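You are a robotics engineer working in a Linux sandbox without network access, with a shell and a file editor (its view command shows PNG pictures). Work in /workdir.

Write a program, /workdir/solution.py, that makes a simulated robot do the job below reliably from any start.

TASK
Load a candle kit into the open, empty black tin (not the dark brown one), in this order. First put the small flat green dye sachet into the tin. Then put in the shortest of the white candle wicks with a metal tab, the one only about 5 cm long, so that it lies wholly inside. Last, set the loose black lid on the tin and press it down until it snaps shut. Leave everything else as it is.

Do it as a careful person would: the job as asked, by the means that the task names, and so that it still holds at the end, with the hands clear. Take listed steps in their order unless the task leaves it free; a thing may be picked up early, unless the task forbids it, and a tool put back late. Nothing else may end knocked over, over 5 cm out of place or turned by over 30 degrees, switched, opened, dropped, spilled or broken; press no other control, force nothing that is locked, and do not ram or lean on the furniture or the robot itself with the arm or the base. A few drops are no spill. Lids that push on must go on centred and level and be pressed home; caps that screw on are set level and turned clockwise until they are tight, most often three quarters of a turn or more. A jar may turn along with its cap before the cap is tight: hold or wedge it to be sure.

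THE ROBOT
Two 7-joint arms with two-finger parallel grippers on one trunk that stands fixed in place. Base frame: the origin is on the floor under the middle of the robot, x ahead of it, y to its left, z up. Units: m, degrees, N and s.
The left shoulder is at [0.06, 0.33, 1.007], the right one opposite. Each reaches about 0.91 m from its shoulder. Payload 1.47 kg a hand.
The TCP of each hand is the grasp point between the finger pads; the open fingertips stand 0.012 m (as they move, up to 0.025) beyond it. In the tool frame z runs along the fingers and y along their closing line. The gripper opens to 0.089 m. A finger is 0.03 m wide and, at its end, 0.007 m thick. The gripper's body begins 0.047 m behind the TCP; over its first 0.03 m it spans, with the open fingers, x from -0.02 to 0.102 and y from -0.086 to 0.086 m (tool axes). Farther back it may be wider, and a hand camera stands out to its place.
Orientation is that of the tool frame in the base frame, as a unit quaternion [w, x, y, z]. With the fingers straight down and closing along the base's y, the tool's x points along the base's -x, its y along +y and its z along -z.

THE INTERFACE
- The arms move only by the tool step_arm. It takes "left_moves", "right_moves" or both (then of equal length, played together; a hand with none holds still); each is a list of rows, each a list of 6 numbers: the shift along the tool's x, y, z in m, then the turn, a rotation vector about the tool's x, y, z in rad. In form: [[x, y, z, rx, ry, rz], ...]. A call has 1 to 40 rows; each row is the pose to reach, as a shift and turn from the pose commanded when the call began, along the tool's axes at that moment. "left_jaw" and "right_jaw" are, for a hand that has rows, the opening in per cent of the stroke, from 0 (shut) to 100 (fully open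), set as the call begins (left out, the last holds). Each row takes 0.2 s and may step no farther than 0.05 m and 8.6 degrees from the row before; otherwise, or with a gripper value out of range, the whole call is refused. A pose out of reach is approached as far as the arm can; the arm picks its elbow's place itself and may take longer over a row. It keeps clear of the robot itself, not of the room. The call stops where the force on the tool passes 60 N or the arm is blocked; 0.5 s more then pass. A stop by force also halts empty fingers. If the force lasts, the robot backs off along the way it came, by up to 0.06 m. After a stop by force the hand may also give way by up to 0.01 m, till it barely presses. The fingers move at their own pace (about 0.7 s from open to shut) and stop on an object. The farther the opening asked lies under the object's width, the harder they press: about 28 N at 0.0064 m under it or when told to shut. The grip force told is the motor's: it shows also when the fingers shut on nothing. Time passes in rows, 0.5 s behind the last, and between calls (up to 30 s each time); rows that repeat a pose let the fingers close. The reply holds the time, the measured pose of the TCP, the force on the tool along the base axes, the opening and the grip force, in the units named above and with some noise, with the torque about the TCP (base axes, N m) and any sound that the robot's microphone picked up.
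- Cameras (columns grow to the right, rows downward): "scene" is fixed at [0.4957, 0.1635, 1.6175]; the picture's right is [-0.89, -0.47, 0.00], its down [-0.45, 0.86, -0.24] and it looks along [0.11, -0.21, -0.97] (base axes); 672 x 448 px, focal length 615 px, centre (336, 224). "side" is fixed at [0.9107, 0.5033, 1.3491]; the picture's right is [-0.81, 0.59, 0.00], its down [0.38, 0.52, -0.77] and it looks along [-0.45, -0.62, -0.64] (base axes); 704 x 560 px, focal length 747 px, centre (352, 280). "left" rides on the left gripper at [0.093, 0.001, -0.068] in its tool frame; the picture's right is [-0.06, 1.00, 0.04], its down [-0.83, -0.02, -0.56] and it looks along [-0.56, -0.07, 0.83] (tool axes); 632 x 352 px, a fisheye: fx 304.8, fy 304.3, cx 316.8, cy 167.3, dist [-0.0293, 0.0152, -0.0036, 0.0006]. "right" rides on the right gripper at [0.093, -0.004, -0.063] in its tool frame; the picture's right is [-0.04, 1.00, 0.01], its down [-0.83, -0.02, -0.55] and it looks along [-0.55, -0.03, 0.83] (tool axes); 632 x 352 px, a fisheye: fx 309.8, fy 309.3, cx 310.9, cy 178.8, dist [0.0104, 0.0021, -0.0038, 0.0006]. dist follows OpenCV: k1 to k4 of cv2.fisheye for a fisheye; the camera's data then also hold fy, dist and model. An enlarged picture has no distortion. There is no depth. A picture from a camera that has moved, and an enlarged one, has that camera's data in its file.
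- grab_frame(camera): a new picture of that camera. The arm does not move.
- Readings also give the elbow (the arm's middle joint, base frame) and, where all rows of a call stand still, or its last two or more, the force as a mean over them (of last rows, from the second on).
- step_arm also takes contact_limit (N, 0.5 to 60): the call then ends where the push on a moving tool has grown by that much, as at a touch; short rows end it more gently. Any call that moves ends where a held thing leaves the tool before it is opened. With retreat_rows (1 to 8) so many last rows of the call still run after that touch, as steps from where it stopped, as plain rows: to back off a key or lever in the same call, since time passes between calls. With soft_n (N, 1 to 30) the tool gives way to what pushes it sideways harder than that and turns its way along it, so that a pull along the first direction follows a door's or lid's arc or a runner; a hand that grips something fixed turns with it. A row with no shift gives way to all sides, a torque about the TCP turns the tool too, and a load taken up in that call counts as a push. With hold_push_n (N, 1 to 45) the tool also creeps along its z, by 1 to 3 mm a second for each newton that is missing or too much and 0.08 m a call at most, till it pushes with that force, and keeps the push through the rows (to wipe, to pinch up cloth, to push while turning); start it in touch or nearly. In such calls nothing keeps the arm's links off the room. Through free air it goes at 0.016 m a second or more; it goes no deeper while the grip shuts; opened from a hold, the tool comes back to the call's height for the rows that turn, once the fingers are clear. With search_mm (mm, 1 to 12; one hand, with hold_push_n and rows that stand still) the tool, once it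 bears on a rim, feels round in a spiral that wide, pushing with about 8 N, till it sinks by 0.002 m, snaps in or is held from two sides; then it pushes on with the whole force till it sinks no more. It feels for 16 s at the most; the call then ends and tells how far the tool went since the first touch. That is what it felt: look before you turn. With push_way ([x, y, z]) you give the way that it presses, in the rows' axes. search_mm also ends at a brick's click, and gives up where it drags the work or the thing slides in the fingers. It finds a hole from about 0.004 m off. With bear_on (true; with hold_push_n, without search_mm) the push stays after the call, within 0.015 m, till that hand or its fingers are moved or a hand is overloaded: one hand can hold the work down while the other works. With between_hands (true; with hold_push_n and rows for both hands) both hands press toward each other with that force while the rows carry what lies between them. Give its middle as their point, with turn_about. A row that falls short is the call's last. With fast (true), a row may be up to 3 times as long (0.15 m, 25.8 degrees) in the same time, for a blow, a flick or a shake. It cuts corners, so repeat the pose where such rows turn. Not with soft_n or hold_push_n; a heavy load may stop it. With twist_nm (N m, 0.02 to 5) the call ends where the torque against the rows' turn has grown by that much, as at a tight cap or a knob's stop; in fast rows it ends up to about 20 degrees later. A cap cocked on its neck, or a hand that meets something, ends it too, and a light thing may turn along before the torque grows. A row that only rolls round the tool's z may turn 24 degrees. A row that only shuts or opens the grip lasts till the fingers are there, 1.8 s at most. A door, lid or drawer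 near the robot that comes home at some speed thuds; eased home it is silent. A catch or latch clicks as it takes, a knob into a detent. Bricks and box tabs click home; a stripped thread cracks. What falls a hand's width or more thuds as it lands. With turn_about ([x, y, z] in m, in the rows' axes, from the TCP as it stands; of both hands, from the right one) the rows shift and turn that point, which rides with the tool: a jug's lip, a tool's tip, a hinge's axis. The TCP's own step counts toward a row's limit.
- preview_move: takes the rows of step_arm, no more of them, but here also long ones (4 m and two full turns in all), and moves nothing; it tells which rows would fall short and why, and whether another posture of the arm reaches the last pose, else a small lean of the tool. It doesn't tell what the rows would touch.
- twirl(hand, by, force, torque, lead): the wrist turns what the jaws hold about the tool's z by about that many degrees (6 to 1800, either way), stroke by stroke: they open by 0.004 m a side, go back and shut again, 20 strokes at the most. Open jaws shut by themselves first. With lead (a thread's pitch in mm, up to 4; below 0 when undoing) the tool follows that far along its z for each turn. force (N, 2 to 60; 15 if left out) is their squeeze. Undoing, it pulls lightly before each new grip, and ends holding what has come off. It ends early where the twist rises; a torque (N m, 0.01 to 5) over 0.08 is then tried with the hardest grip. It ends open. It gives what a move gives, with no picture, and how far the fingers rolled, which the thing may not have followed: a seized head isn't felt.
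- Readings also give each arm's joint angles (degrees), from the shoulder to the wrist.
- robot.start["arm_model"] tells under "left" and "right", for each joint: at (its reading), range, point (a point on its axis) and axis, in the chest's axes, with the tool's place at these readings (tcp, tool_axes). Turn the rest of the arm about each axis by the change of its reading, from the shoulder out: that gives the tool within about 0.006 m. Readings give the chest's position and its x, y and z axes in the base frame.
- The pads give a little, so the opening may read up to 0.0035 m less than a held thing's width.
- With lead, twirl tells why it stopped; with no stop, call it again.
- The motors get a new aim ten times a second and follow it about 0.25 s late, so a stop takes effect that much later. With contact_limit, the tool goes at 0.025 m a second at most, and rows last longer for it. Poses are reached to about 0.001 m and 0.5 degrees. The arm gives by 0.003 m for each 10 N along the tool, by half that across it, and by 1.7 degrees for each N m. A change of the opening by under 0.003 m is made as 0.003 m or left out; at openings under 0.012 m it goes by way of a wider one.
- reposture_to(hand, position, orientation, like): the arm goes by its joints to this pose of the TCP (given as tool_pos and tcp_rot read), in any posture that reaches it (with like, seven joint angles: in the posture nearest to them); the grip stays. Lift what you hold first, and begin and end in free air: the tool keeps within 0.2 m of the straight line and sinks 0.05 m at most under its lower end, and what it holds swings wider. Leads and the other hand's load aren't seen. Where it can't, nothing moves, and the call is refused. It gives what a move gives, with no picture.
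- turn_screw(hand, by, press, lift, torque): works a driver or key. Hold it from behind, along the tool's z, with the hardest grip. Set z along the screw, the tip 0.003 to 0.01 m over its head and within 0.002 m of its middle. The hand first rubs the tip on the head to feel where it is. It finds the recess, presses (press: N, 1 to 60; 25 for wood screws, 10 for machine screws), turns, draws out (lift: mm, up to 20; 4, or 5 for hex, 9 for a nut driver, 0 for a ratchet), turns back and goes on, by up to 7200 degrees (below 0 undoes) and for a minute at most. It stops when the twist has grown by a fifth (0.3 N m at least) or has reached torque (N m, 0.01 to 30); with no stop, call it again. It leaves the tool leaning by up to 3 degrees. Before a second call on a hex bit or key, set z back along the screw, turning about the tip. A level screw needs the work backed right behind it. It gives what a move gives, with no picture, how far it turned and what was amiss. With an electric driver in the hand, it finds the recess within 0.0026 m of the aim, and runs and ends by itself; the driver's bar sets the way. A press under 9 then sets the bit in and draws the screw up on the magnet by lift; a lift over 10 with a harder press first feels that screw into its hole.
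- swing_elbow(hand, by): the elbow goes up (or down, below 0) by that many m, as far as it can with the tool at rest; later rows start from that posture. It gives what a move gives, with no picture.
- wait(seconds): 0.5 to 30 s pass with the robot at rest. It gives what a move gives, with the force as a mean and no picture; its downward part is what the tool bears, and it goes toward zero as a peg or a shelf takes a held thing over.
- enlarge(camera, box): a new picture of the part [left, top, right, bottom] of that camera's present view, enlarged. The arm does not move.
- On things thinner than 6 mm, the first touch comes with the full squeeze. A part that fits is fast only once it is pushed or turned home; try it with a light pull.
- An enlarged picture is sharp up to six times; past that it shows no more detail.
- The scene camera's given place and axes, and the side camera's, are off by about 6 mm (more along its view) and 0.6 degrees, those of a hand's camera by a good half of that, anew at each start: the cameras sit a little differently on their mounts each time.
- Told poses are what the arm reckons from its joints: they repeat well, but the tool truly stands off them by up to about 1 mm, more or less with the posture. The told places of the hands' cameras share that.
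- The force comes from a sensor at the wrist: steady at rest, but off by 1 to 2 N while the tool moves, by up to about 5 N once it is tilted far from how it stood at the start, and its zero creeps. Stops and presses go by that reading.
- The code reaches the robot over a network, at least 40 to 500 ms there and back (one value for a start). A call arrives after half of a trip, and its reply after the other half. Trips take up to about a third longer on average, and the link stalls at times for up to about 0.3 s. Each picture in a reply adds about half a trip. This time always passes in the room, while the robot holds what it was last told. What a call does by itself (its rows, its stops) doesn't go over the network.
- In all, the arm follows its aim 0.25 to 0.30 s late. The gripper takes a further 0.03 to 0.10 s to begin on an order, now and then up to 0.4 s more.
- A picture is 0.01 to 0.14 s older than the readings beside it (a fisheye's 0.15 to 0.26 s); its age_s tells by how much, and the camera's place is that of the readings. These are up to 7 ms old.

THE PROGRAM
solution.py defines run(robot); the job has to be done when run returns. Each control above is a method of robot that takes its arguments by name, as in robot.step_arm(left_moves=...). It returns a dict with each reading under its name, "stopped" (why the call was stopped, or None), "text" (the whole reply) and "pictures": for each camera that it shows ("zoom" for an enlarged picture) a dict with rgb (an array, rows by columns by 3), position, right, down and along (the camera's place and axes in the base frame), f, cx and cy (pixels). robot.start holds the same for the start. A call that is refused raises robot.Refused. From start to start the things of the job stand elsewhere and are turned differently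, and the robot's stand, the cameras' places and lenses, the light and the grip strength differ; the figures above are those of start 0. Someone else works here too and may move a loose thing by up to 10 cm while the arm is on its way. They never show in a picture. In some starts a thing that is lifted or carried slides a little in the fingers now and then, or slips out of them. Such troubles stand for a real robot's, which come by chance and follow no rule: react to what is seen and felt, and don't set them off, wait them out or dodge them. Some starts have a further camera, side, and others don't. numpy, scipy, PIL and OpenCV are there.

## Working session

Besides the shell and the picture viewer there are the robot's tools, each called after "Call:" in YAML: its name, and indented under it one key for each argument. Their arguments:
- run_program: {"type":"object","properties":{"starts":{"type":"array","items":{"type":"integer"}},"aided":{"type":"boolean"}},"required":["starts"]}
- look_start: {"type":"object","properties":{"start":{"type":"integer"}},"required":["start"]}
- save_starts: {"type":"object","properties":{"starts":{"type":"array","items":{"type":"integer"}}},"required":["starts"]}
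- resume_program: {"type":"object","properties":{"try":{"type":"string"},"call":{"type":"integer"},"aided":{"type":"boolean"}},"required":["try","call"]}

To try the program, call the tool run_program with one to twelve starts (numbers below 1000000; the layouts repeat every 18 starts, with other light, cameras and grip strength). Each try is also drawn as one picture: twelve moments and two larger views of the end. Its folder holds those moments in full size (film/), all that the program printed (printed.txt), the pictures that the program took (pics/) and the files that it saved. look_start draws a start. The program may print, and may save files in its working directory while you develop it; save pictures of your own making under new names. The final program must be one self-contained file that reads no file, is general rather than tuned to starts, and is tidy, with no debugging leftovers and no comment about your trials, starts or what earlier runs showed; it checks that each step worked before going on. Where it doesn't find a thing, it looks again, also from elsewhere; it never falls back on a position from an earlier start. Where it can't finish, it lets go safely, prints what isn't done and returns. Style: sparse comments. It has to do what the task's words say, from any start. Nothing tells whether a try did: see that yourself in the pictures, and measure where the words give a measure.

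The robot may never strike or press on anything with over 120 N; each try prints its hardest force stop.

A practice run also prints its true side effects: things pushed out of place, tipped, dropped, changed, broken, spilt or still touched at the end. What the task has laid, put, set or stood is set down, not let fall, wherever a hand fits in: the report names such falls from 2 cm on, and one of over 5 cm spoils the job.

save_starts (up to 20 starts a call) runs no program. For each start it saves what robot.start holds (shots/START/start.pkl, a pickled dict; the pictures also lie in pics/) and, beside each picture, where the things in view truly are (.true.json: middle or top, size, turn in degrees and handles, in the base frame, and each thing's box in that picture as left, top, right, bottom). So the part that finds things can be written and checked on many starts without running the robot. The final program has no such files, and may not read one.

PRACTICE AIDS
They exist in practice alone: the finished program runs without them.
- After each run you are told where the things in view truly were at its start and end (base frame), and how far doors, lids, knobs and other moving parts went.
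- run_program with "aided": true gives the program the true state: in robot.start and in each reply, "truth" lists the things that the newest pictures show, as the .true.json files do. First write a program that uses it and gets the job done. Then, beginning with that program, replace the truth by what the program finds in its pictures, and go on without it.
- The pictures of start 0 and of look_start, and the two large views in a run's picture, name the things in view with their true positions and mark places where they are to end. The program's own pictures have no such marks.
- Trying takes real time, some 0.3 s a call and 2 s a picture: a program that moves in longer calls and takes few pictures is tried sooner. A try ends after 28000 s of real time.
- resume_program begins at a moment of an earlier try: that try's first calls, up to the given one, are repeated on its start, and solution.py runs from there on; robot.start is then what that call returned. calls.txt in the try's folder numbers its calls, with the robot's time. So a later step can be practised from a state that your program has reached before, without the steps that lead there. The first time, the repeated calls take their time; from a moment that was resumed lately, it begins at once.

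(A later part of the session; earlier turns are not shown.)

View /tmp/m0.png

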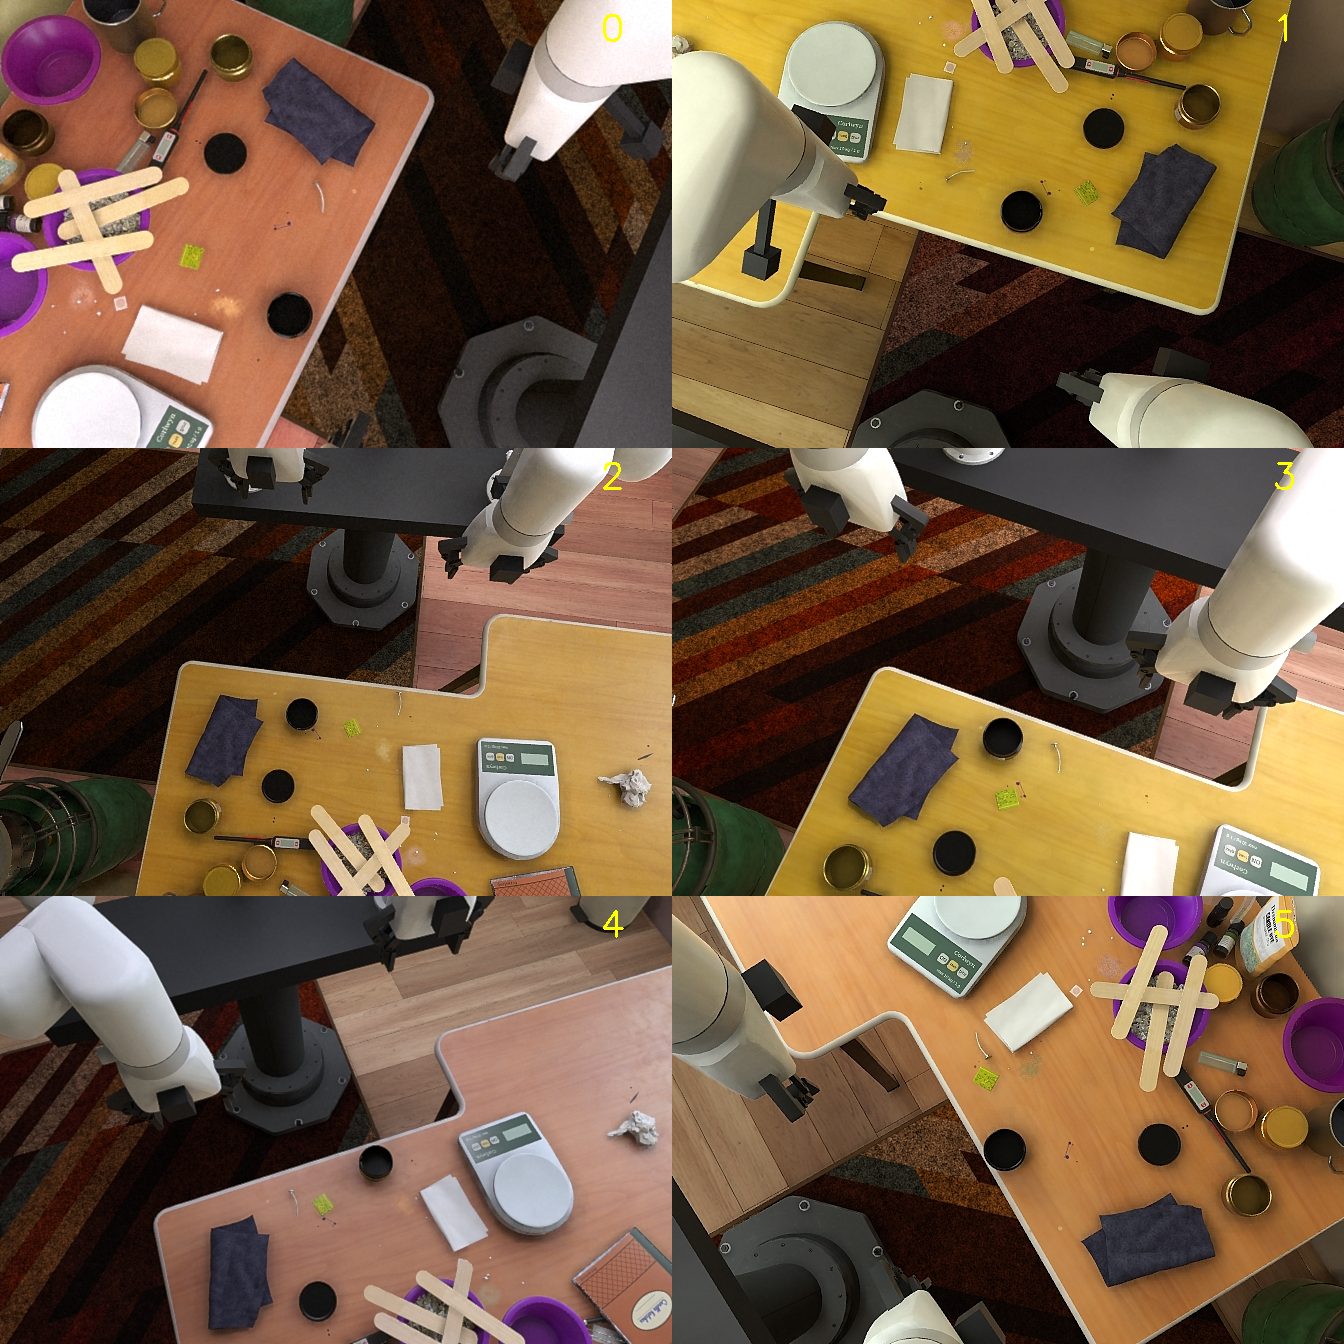

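View /tmp/m1.png

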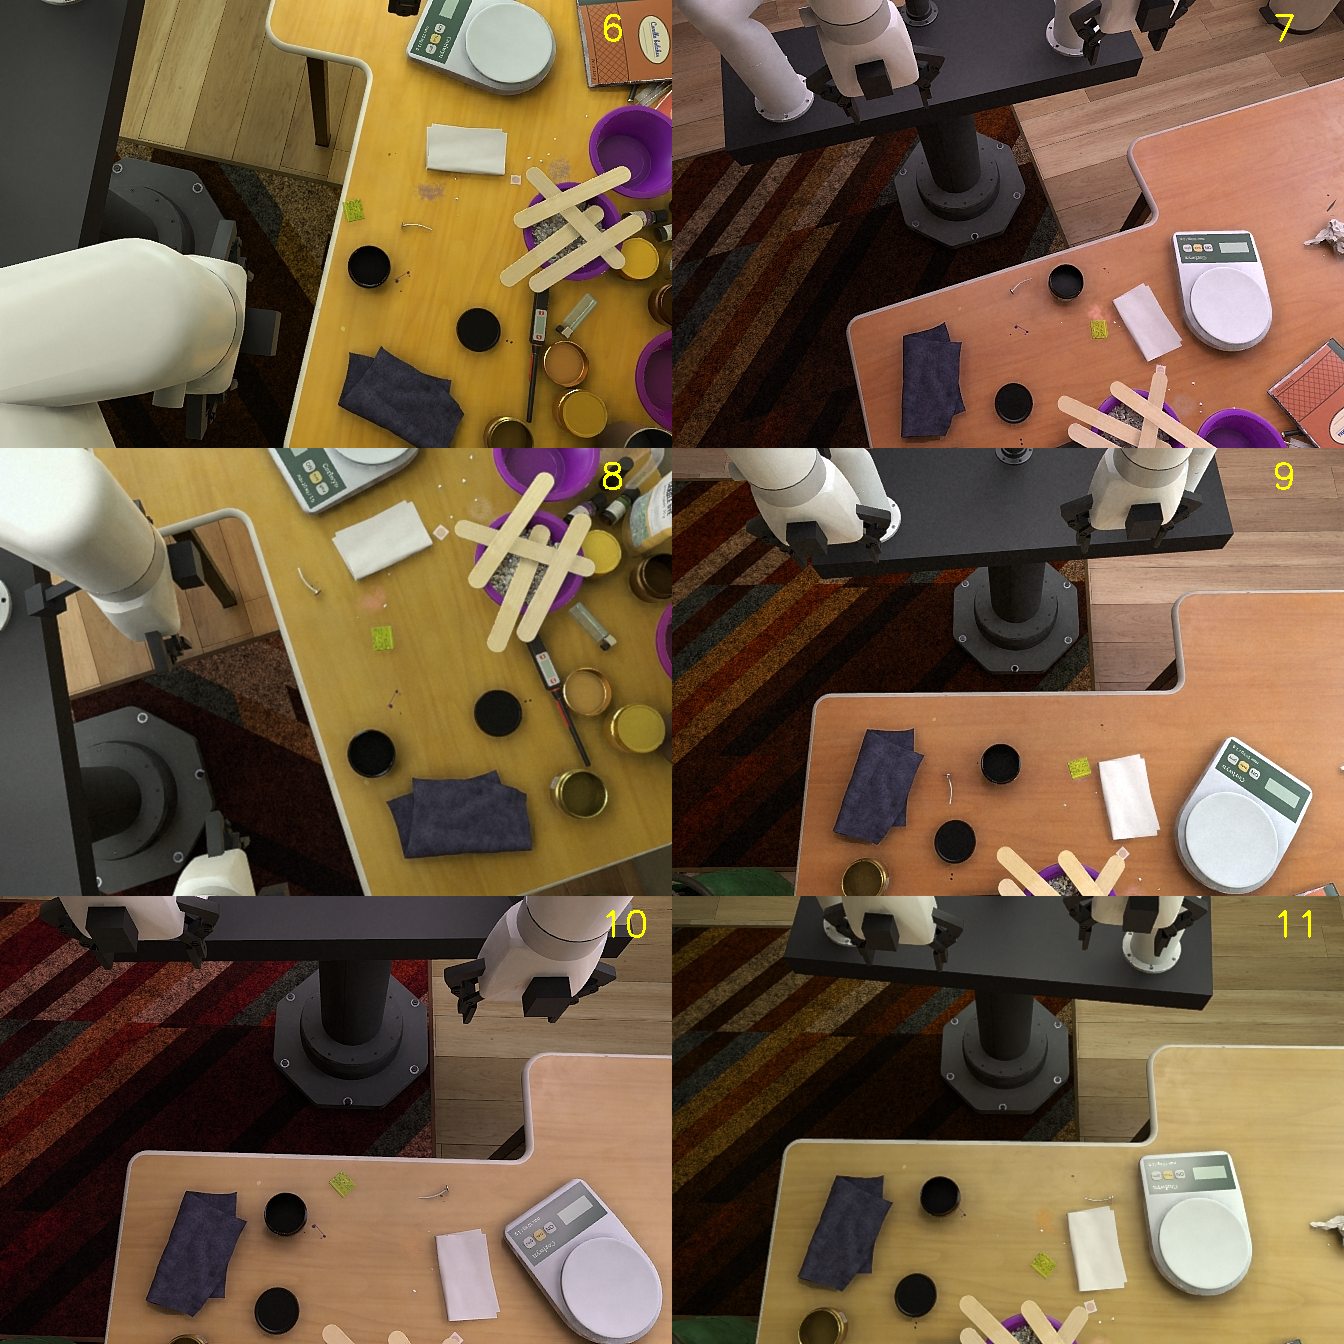

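View /tmp/m2.png

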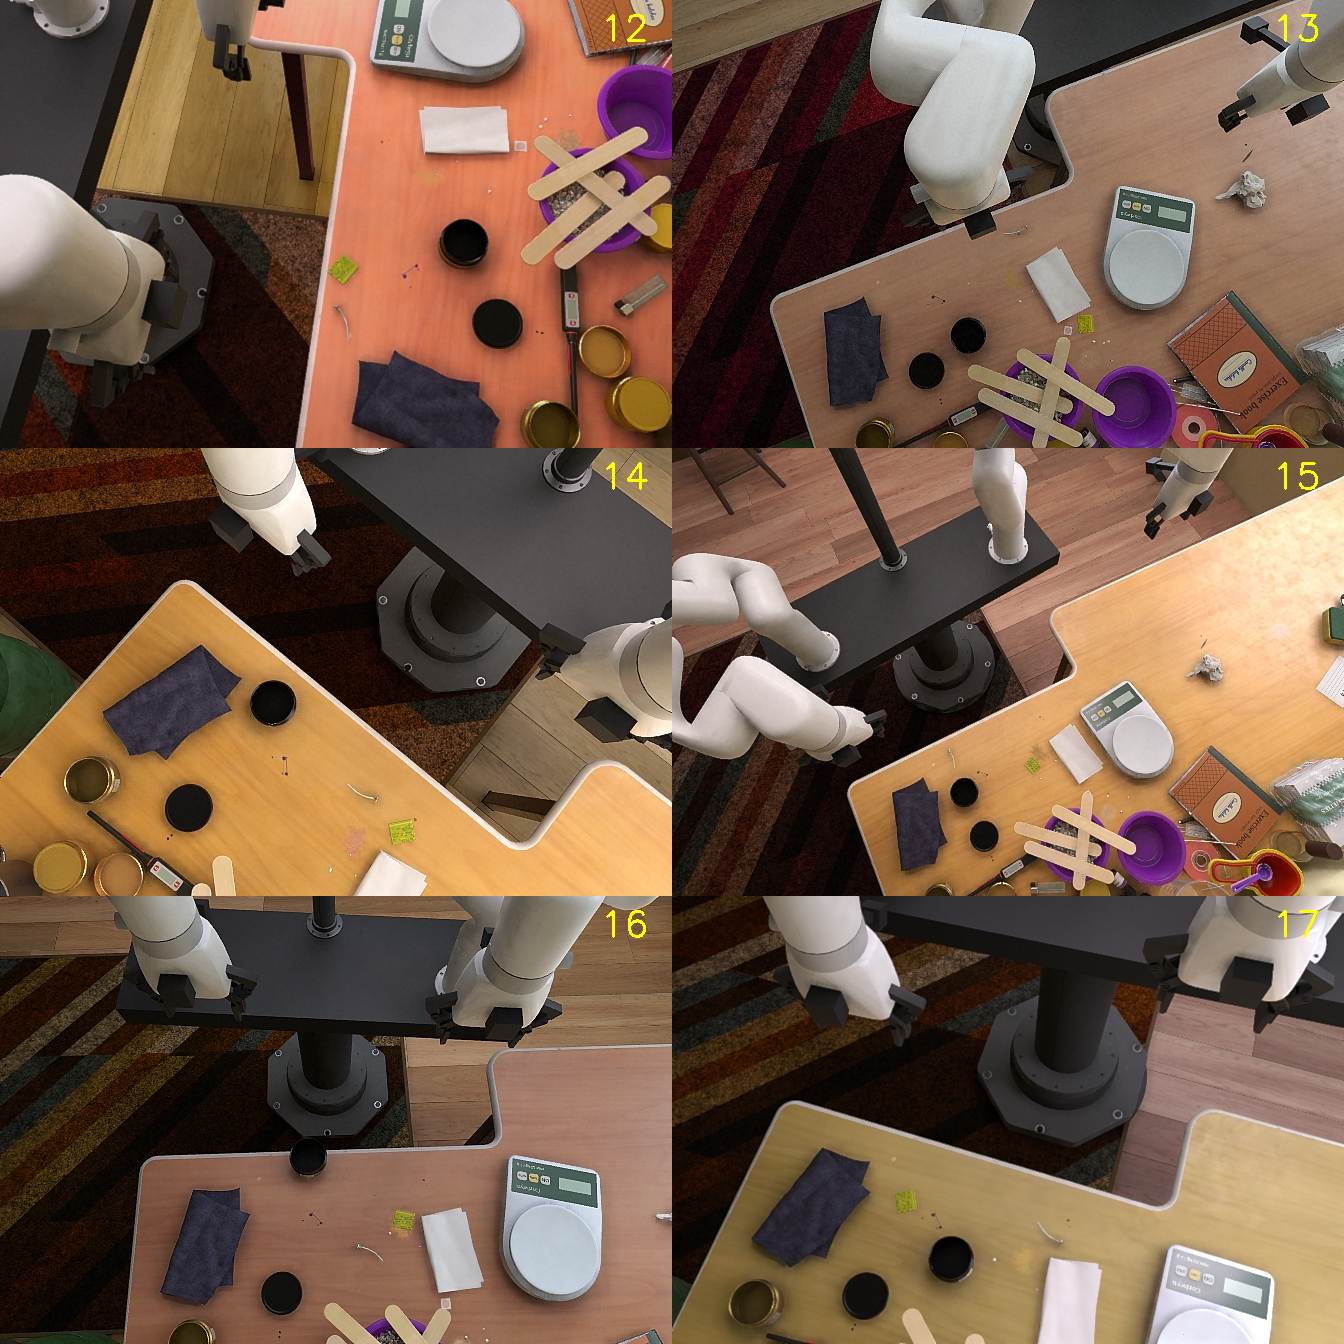

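```bash
cd /workdir; cat > solution.py <<'E'
import numpy as np, pickle
from scipy.spatial.transform import Rotation as Rot

def quat_R(q): return Rot.from_quat([q[1],q[2],q[3],q[0]]).as_matrix()
DOWN=np.diag([-1.,1,-1])
def down(yaw=0,tilt=0):
    return Rot.from_euler('z',yaw,degrees=True).as_matrix()@DOWN@Rot.from_euler('y',tilt,degrees=True).as_matrix()
class Arm:
    def __init__(s,robot,h):
        s.robot,s.h=robot,h; s.r=robot.start; s.sync()
    def sync(s):
        s.p=np.array(s.r[s.h+'_tool_pos']); s.R=quat_R(s.r[s.h+'_tcp_rot'])
    def go(s,p=None,R=None,jaw=None,step=0.03,hold=0,**kw):
        p=s.p if p is None else np.array(p,float); R=s.R if R is None else R
        d=s.R.T@(p-s.p); w=Rot.from_matrix(s.R.T@R).as_rotvec()
        n=int(max(1,np.ceil(np.linalg.norm(d)/step),np.ceil(np.degrees(np.linalg.norm(w))/8)))
        rows=[list(d*k/n)+list(w*k/n) for k in range(1,n+1)]; rows+=[rows[-1]]*hold
        a={s.h+'_moves':rows}
        if jaw is not None: a[s.h+'_jaw']=jaw
        s.r=s.robot.step_arm(**a,**kw); s.p,s.R=p,R
        print('GO',p.round(4),jaw,kw,'\n',s.r['text'],list(s.r['pictures']))
        if s.r['stopped']: s.sync()
        return s.r
def run(robot):
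    T={t['name']:t for t in robot.start['truth']} if isinstance(robot.start['truth'],list) else robot.start['truth']
    print(T)
    a=Arm(robot,'right')
    tin=np.array(T['black tin']['centre']); z0=T['black tin']['foot_top_z'][0]
    for n in ['green dye sachet','very short tabbed candle wick','black tin','black tin lid']:
        c=np.array(T[n]['centre'])
        a.go([c[0],c[1],z0+0.10],down(0),hold=2)
        r=robot.enlarge(camera='right',box=[210,80,410,280])
        print(r['text'],{k:v for k,v in r['pictures']['zoom'].items() if k!='rgb'},r['pictures']['zoom']['rgb'].shape)
    a.go([0.62,0,z0+0.15],down(0),jaw=0,hold=5)
    r=robot.grab_frame(camera='side'); print(r['text'])
    a.go(jaw=33,hold=5)
    r=robot.grab_frame(camera='side')
    a.go([0.72,0,z0+0.2],down(0,33),jaw=100,hold=5)
E
```

```text
(no output)
```

Call:
run_program:
  starts: [3]
  aided: true

```text
start 3: the program ran to its end; ended at 19 s after 13 calls; force stops 0; side effects: none; picture: runs/002_start3/film.png
truly, at the start (base frame, m): green dye sachet middle [0.645, -0.024, 0.692], turned -54.0 degrees; black tin middle [0.565, -0.063, 0.708], turned 107.0 degrees; very short tabbed candle wick middle [0.559, 0.025, 0.694], turned 28.0 degrees; scale unit key middle [0.595, 0.299, 0.712], slid to -0.0 (shut 0.0, open 0.001); scale tare key middle [0.595, 0.318, 0.712], slid to -0.0 (shut 0.0, open 0.001); white paper serviette middle [0.674, 0.207, 0.693], its own corners [[0.606, 0.229, 0.691], [0.613, 0.236, 0.692], [0.73, 0.249, 0.692], [0.721, 0.254, 0.692]], 53% lying open; scale power key middle [0.596, 0.337, 0.712], slid to -0.0 (shut 0.0, open 0.001); dark blue rag middle [0.663, -0.182, 0.697], its own corners [[0.574, -0.135, 0.693], [0.616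, -0.115, 0.694], [0.752, -0.177, 0.693], [0.725, -0.136, 0.693]], 55% lying open; white kitchen scale middle [0.669, 0.35, 0.707], turned -91.0 degrees; wick sticker middle [0.769, 0.192, 0.691], turned -136.0 degrees; wooden craft stick middle [0.815, 0.08, 0.745], turned -130.0 degrees; wooden craft stick middle [0.828, 0.155, 0.749], turned -141.0 degrees; wooden craft stick middle [0.837, 0.127, 0.747], turned 145.0 degrees; black tin lid middle [0.746, -0.065, 0.696], turned -123.0 degrees; purple wax bowl middle [0.84, 0.109, 0.719], turned -18.0 degrees; wooden craft stick middle [0.861, 0.08, 0.748], turned -134.0 degrees
truly, at the end (base frame, m): green dye sachet middle [0.645, -0.024, 0.692], turned -54.0 degrees; black tin middle [0.565, -0.063, 0.708], turned 107.0 degrees; very short tabbed candle wick middle [0.559, 0.025, 0.694], turned 28.0 degrees; black tin lid middle [0.746, -0.065, 0.696], turned -123.0 degrees; wooden craft stick middle [0.815, 0.08, 0.745], turned -130.0 degrees; dark blue rag middle [0.663, -0.182, 0.697], its own corners [[0.574, -0.135, 0.693], [0.616, -0.115, 0.694], [0.752, -0.177, 0.693], [0.725, -0.136, 0.693]], 55% lying open; thermometer power key middle [0.829, -0.012, 0.704], slid to -0.0 (shut 0.0, open 0.001); white paper serviette middle [0.674, 0.207, 0.693], its own corners [[0.606, 0.229, 0.691], [0.613, 0.236, 0.692], [0.73, 0.249, 0.692], [0.721, 0.254, 0.692]], 53% lying open; probe thermometer middle [0.834, -0.062, 0.697], turned 121.0 degrees; thermometer unit key middle [0.832, -0.046, 0.704], slid to -0.0 (shut 0.0, open 0.001); wooden craft stick middle [0.837, 0.127, 0.747], turned 145.0 degrees; wooden craft stick middle [0.861, 0.08, 0.748], turned -134.0 degrees; wooden craft stick middle [0.828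, 0.155, 0.749], turned -141.0 degrees; purple wax bowl middle [0.84, 0.109, 0.719], turned -18.0 degrees; wick sticker middle [0.769, 0.192, 0.691], turned -136.0 degrees; probe sheath middle [0.838, -0.119, 0.697], turned 96.0 degrees
truly, parts that move: scale unit key slides from 0 (shut) to 1 (open) mm: -0 at the start, -0 to -0 on the way, -0 at the end; scale tare key slides from 0 (shut) to 1 (open) mm: -0 at the start, -0 to -0 on the way, -0 at the end; scale power key slides from 0 (shut) to 1 (open) mm: -0 at the start, -0 to -0 on the way, -0 at the end; thermometer power key slides from 0 (shut) to 1 (open) mm: -0 at the start, -0 to -0 on the way, -0 at the end; thermometer unit key slides from 0 (shut) to 1 (open) mm: -0 at the start, -0 to -0 on the way, -0 at the end
width: 0.0889
left_grip_force: 0.1
left_joint angles: [15.8, 1.5, 8.5, 116.8, -0.2, 61.9, -155.4]
left_elbow: [0.1149, 0.306, 1.2991]
right_tool_pos: [0.5821, 0.0001, 0.8406]
right_tcp_rot: [0.0, -0.002, 1.0, 0.001]
right_force: [-0.2, 0.6, -0.1]
right_mean force: [-0.28, 0.42, 0.14]
right_torque: [-0.1, -0.03, 0.0]
right_gripper_width: 0.0
right_grip_force: 18.9
right_joint angles: [164.5, -74.0, -95.2, 83.1, -73.4, 86.9, -113.7]
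right_elbow: [0.3468, -0.355, 1.0831]
right joints allow a turn about the tool's z of: [300.0, -60.0]
chest position: [-0.0001, 0.0002, 1.007]
chest axes: [[1.0, 0.0, 0.0], [0.0, 1.0, 0.0], [0.0, 0.0, 1.0]] []
taken
GO [0.62  0.    0.841] 33 {} 
 clock: 16.9
left_tool_pos: [0.4918, 0.1355, 0.9575]
left_tcp_rot: [-0.002, -0.002, 1.0, 0.0]
left_force: [-0.1, 0.2, 0.1]
left_mean force: [-0.23, 0.17, -0.07]
left_torque: [-0.04, -0.01, 0.01]
left_gripper_width: 0.0889
left_grip_force: 0.0
left_joint angles: [15.8, 1.5, 8.5, 116.8, -0.2, 61.9, -155.4]
left_elbow: [0.1149, 0.306, 1.2991]
right_tool_pos: [0.5821, 0.0001, 0.8406]
right_tcp_rot: [0.0, -0.002, 1.0, 0.001]
right_force: [-0.1, 0.5, 0.0]
right_mean force: [-0.09, 0.43, -0.04]
right_torque: [-0.09, -0.01, 0.0]
right_gripper_width: 0.0287
right_grip_force: 0.0
right_joint angles: [164.5, -74.0, -95.2, 83.1, -73.4, 86.9, -113.7]
right_elbow: [0.3468, -0.355, 1.0831]
right joints allow a turn about the tool's z of: [300.0, -60.0]
chest position: [-0.0001, 0.0002, 1.007]
chest axes: [[1.0, 0.0, 0.0], [0.0, 1.0, 0.0], [0.0, 0.0, 1.0]] []
GO [0.72  0.    0.891] 100 {} 
 clock: 18.5
left_tool_pos: [0.4918, 0.1355, 0.9575]
left_tcp_rot: [-0.001, -0.002, 1.0, 0.0]
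left_force: [-0.1, -0.1, 0.0]
left_torque: [0.0, 0.0, 0.01]
left_gripper_width: 0.0889
left_grip_force: 0.0
left_joint angles: [15.8, 1.5, 8.5, 116.8, -0.2, 61.9, -155.4]
left_elbow: [0.1149, 0.306, 1.2991]
right_tool_pos: [0.6102, -0.0009, 0.8553]
right_tcp_rot: [-0.078, 0.003, 0.997, 0.0]
right_force: [-0.3, 0.3, -0.5]
right_torque: [-0.06, -0.01, -0.01]
right_gripper_width: 0.0886
right_grip_force: 0.0
right_joint angles: [175.3, -79.5, -89.7, 59.7, -73.6, 100.4, -123.2]
right_elbow: [0.3509, -0.301, 1.061]
right hand out of reach, approached as far as the arm can: row 2 (row 2: joint 1 at its end (1 is at the shoulder); short by 0.014 m and 4.0 degrees)
right joints allow a turn about the tool's z of: [300.0, -50.0]
chest position: [-0.0001, 0.0002, 1.007]
chest axes: [[1.0, 0.0, 0.0], [0.0, 1.0, 0.0], [0.0, 0.0, 1.0]] []
```

```bash
cd /workdir; ls -R runs | head -50; cat runs/002_start3/calls.txt; grep -v "^left\|^chest" runs/002_start3/printed.txt | cut -c1-400
```

```text
runs:
002_start3

runs/002_start3:
calls.txt
film
film.png
pics
printed.txt
solution.py

runs/002_start3/film:
00_0s.png
01_0s.png
02_6s.png
03_6s.png
04_6s.png
05_6s.png
06_14s.png
07_14s.png
08_14s.png
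09_14s.png
10_19s.png
11_19s.png

runs/002_start3/pics:
000_left.json
000_left.png
000_right.json
000_right.png
000_scene.json
000_scene.png
000_side.json
000_side.png
002_zoom.json
002_zoom.png
005_zoom.json
005_zoom.png
007_zoom.json
007_zoom.png
009_zoom.json
009_zoom.png
012_side.json
012_side.png
014_side.json
014_side.png
1 3.7 s step_arm
2 4.0 s enlarge
3 6.1 s step_arm
4 6.3 s enlarge
5 8.3 s step_arm
6 8.6 s enlarge
7 10.8 s step_arm
8 11.0 s enlarge
9 14.1 s step_arm
10 14.4 s grab_frame
11 16.9 s step_arm
12 17.2 s grab_frame
13 18.5 s step_arm
{'green dye sachet': {'name': 'green dye sachet', 'centre': [0.645, -0.024, 0.692], 'size': [0.032, 0.028, 0.002], 'yaw': -54.0, 'tilt': 0, 'foot_top_z': [0.691, 0.693]}, 'black tin': {'name': 'black tin', 'centre': [0.565, -0.063, 0.708], 'size': [0.061, 0.061, 0.034], 'yaw': 107.0, 'tilt': 0, 'foot_top_z': [0.691, 0.725]}, 'very short tabbed candle wick': {'name': 'very short tabbed candle wick'
GO [ 0.645 -0.024  0.791] None {} 
 clock: 3.7
right_tool_pos: [0.6445, -0.0243, 0.7914]
right_tcp_rot: [0.0, 0.0, 1.0, 0.0]
right_force: [0.1, 0.2, -0.2]
right_mean force: [0.25, 0.09, 0.13]
right_torque: [-0.04, 0.01, 0.0]
right_gripper_width: 0.0889
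right_grip_force: 0.1
right_joint angles: [175.3, -63.5, -124.9, 71.6, -51.4, 69.8, -128.7]
right_elbow: [0.3379, -0.31, 1.1109]
right joints allow a turn about the tool's z of: [300.0, -50.0]
2.90 times; it has an f, cx and cy of its own {'position': array([ 0.5499, -0.0211,  0.8564]), 'right': array([ 0.0182,  0.9975, -0.0684]), 'down': array([0.8166, 0.0247, 0.5767]), 'along': array([ 0.577 , -0.0663, -0.8141]), 'f': 892.5, 'cx': 347.6, 'cy': 322.0, 'age_s': 0.207} (632, 632, 3)
GO [0.559 0.025 0.791] None {} 
 clock: 6.1
right_tool_pos: [0.5584, 0.025, 0.7914]
right_tcp_rot: [0.0, -0.001, 1.0, 0.0]
right_force: [0.0, 0.2, 0.3]
right_mean force: [-0.21, 0.44, 0.28]
right_torque: [-0.05, 0.0, 0.0]
right_gripper_width: 0.0889
right_grip_force: 0.0
right_joint angles: [173.7, -57.9, -121.1, 88.1, -53.1, 65.2, -115.8]
right_elbow: [0.3261, -0.314, 1.1398]
right joints allow a turn about the tool's z of: [290.0, -60.0]
2.90 times; it has an f, cx and cy of its own {'position': array([0.4641, 0.0283, 0.8564]), 'right': array([ 0.018 ,  0.9975, -0.0694]), 'down': array([0.817 , 0.0254, 0.576 ]), 'along': array([ 0.5763, -0.0671, -0.8145]), 'f': 892.5, 'cx': 347.6, 'cy': 322.0, 'age_s': 0.21} (632, 632, 3)
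GO [ 0.565 -0.063  0.791] None {} 
 clock: 8.3
right_tool_pos: [0.5647, -0.0634, 0.7909]
right_tcp_rot: [0.0, -0.001, 1.0, 0.0]
right_force: [0.0, 0.3, 0.0]
right_mean force: [-0.25, 0.07, 0.03]
right_torque: [-0.04, 0.0, 0.0]
right_gripper_width: 0.0889
right_grip_force: 0.0
right_joint angles: [159.8, -52.3, -119.8, 100.1, -52.1, 60.4, -120.9]
right_elbow: [0.3079, -0.3731, 1.1661]
right joints allow a turn about the tool's z of: [300.0, -60.0]
2.90 times; it has an f, cx and cy of its own {'position': array([ 0.47  , -0.0597,  0.856 ]), 'right': array([ 0.0182,  0.9975, -0.0694]), 'down': array([0.8171, 0.0252, 0.5759]), 'along': array([ 0.5762, -0.0671, -0.8146]), 'f': 892.5, 'cx': 347.6, 'cy': 322.0, 'age_s': 0.206} (632, 632, 3)
GO [ 0.746 -0.065  0.791] None {} 
 clock: 10.8
right_tool_pos: [0.7082, -0.0649, 0.7908]
right_tcp_rot: [-0.004, -0.002, 1.0, 0.002]
right_force: [0.0, 0.7, 0.2]
right_torque: [-0.09, 0.0, 0.0]
right_gripper_width: 0.0889
right_grip_force: 0.0
right_joint angles: [175.7, -82.3, -100.5, 49.0, -76.9, 87.4, -136.5]
right_elbow: [0.3549, -0.3001, 1.0367]
right hand out of reach, approached as far as the arm can: row 6 (row 6: joint 1 at its end (1 is at the shoulder); short by 0.012 m and 0.0 degrees)
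right joints allow a turn about the tool's z of: [310.0, -40.0]
2.90 times; it has an f, cx and cy of its own {'position': array([ 0.6141, -0.0623,  0.8566]), 'right': array([ 0.0164,  0.9976, -0.0672]), 'down': array([0.8193, 0.0251, 0.5728]), 'along': array([ 0.5732, -0.0644, -0.8169]), 'f': 892.5, 'cx': 347.6, 'cy': 322.0, 'age_s': 0.212} (632, 632, 3)
GO [0.62  0.    0.841] 0 {} 
 clock: 14.1
right_tool_pos: [0.5821, 0.0001, 0.8406]
right_tcp_rot: [0.0, -0.002, 1.0, 0.001]
right_force: [-0.2, 0.6, -0.1]
right_mean force: [-0.28, 0.42, 0.14]
right_torque: [-0.1, -0.03, 0.0]
right_gripper_width: 0.0
right_grip_force: 18.9
right_joint angles: [164.5, -74.0, -95.2, 83.1, -73.4, 86.9, -113.7]
right_elbow: [0.3468, -0.355, 1.0831]
right joints allow a turn about the tool's z of: [300.0, -60.0]
taken
GO [0.62  0.    0.841] 33 {} 
 clock: 16.9
right_tool_pos: [0.5821, 0.0001, 0.8406]
right_tcp_rot: [0.0, -0.002, 1.0, 0.001]
right_force: [-0.1, 0.5, 0.0]
right_mean force: [-0.09, 0.43, -0.04]
right_torque: [-0.09, -0.01, 0.0]
right_gripper_width: 0.0287
right_grip_force: 0.0
right_joint angles: [164.5, -74.0, -95.2, 83.1, -73.4, 86.9, -113.7]
right_elbow: [0.3468, -0.355, 1.0831]
right joints allow a turn about the tool's z of: [300.0, -60.0]
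GO [0.72  0.    0.891] 100 {} 
 clock: 18.5
right_tool_pos: [0.6102, -0.0009, 0.8553]
right_tcp_rot: [-0.078, 0.003, 0.997, 0.0]
right_force: [-0.3, 0.3, -0.5]
right_torque: [-0.06, -0.01, -0.01]
right_gripper_width: 0.0886
right_grip_force: 0.0
right_joint angles: [175.3, -79.5, -89.7, 59.7, -73.6, 100.4, -123.2]
right_elbow: [0.3509, -0.301, 1.061]
right hand out of reach, approached as far as the arm can: row 2 (row 2: joint 1 at its end (1 is at the shoulder); short by 0.014 m and 4.0 degrees)
right joints allow a turn about the tool's z of: [300.0, -50.0]
```

View /workdir/runs/002_start3/film.png

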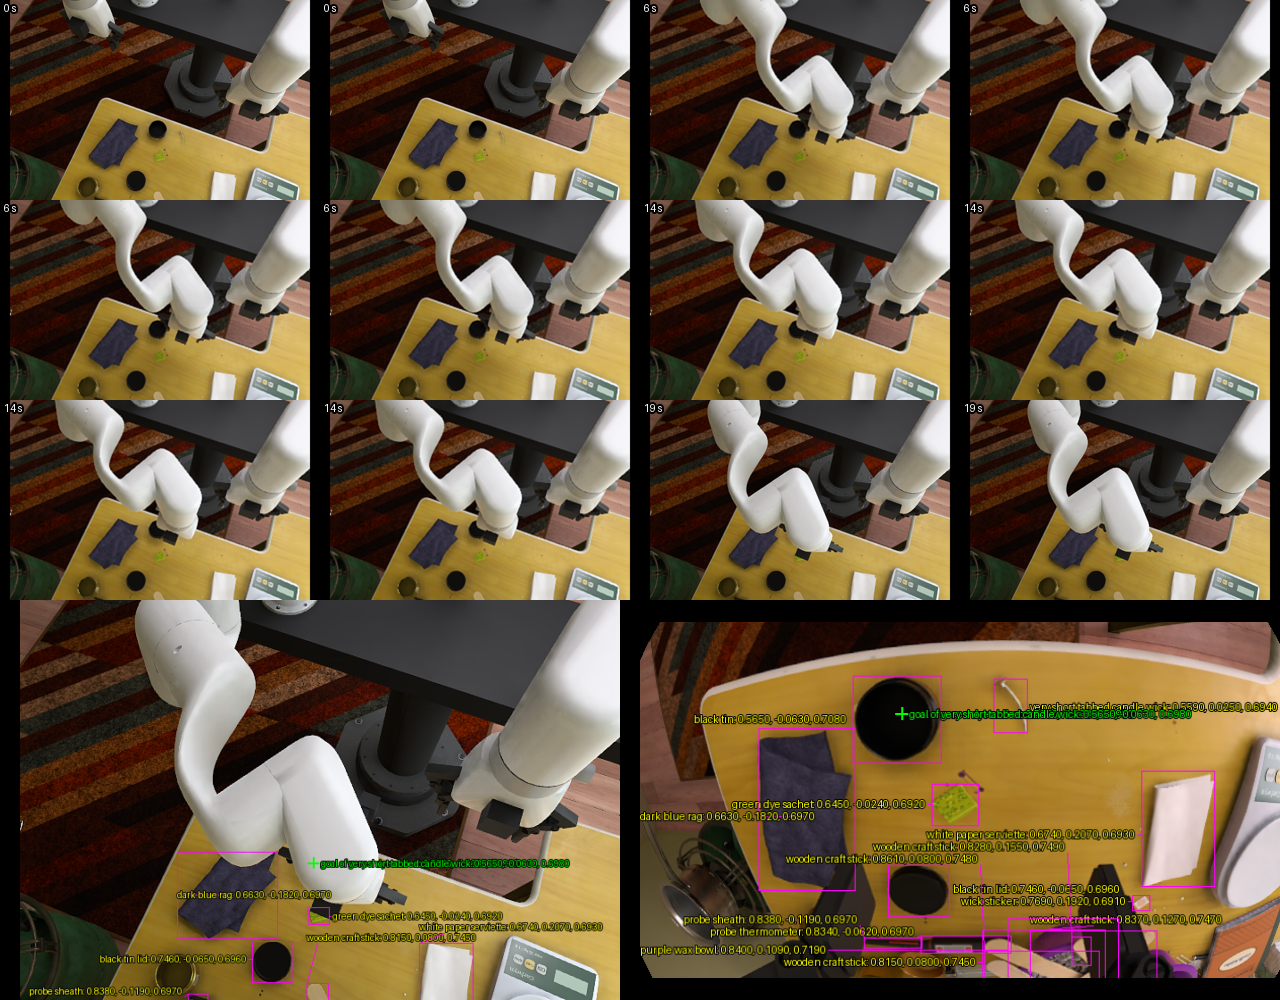

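```bash
cd /workdir; cat > mont.py <<'E'
import sys,cv2,numpy as np,os
def mont(files,out,cols=2,w=None,label=True):
    ims=[cv2.imread(f) if isinstance(f,str) else f for f in files]
    if w: ims=[cv2.resize(m,(w,int(m.shape[0]*w/m.shape[1])),interpolation=cv2.INTER_AREA) for m in ims]
    H=max(m.shape[0] for m in ims);W=max(m.shape[1] for m in ims)
    rows=(len(ims)+cols-1)//cols
    o=np.zeros((rows*H,cols*W,3),np.uint8)
    for i,m in enumerate(ims):
        m=m.copy()
        if label and isinstance(files[i],str): cv2.putText(m,'/'.join(files[i].split('/')[-3::2])[:-4],(5,16),0,0.5,(0,255,255),1)
        o[i//cols*H:i//cols*H+m.shape[0],i%cols*W:i%cols*W+m.shape[1]]=m
    cv2.imwrite(out,o)
if __name__=='__main__':
    mont(sys.argv[4:],sys.argv[1],int(sys.argv[2]),int(sys.argv[3]) or None)
E
P=runs/002_start3/pics; python3 mont.py /tmp/a.png 3 500 $P/002_zoom.png $P/005_zoom.png $P/007_zoom.png $P/009_zoom.png $P/012_side.png $P/014_side.png
```

```text
(no output)
```

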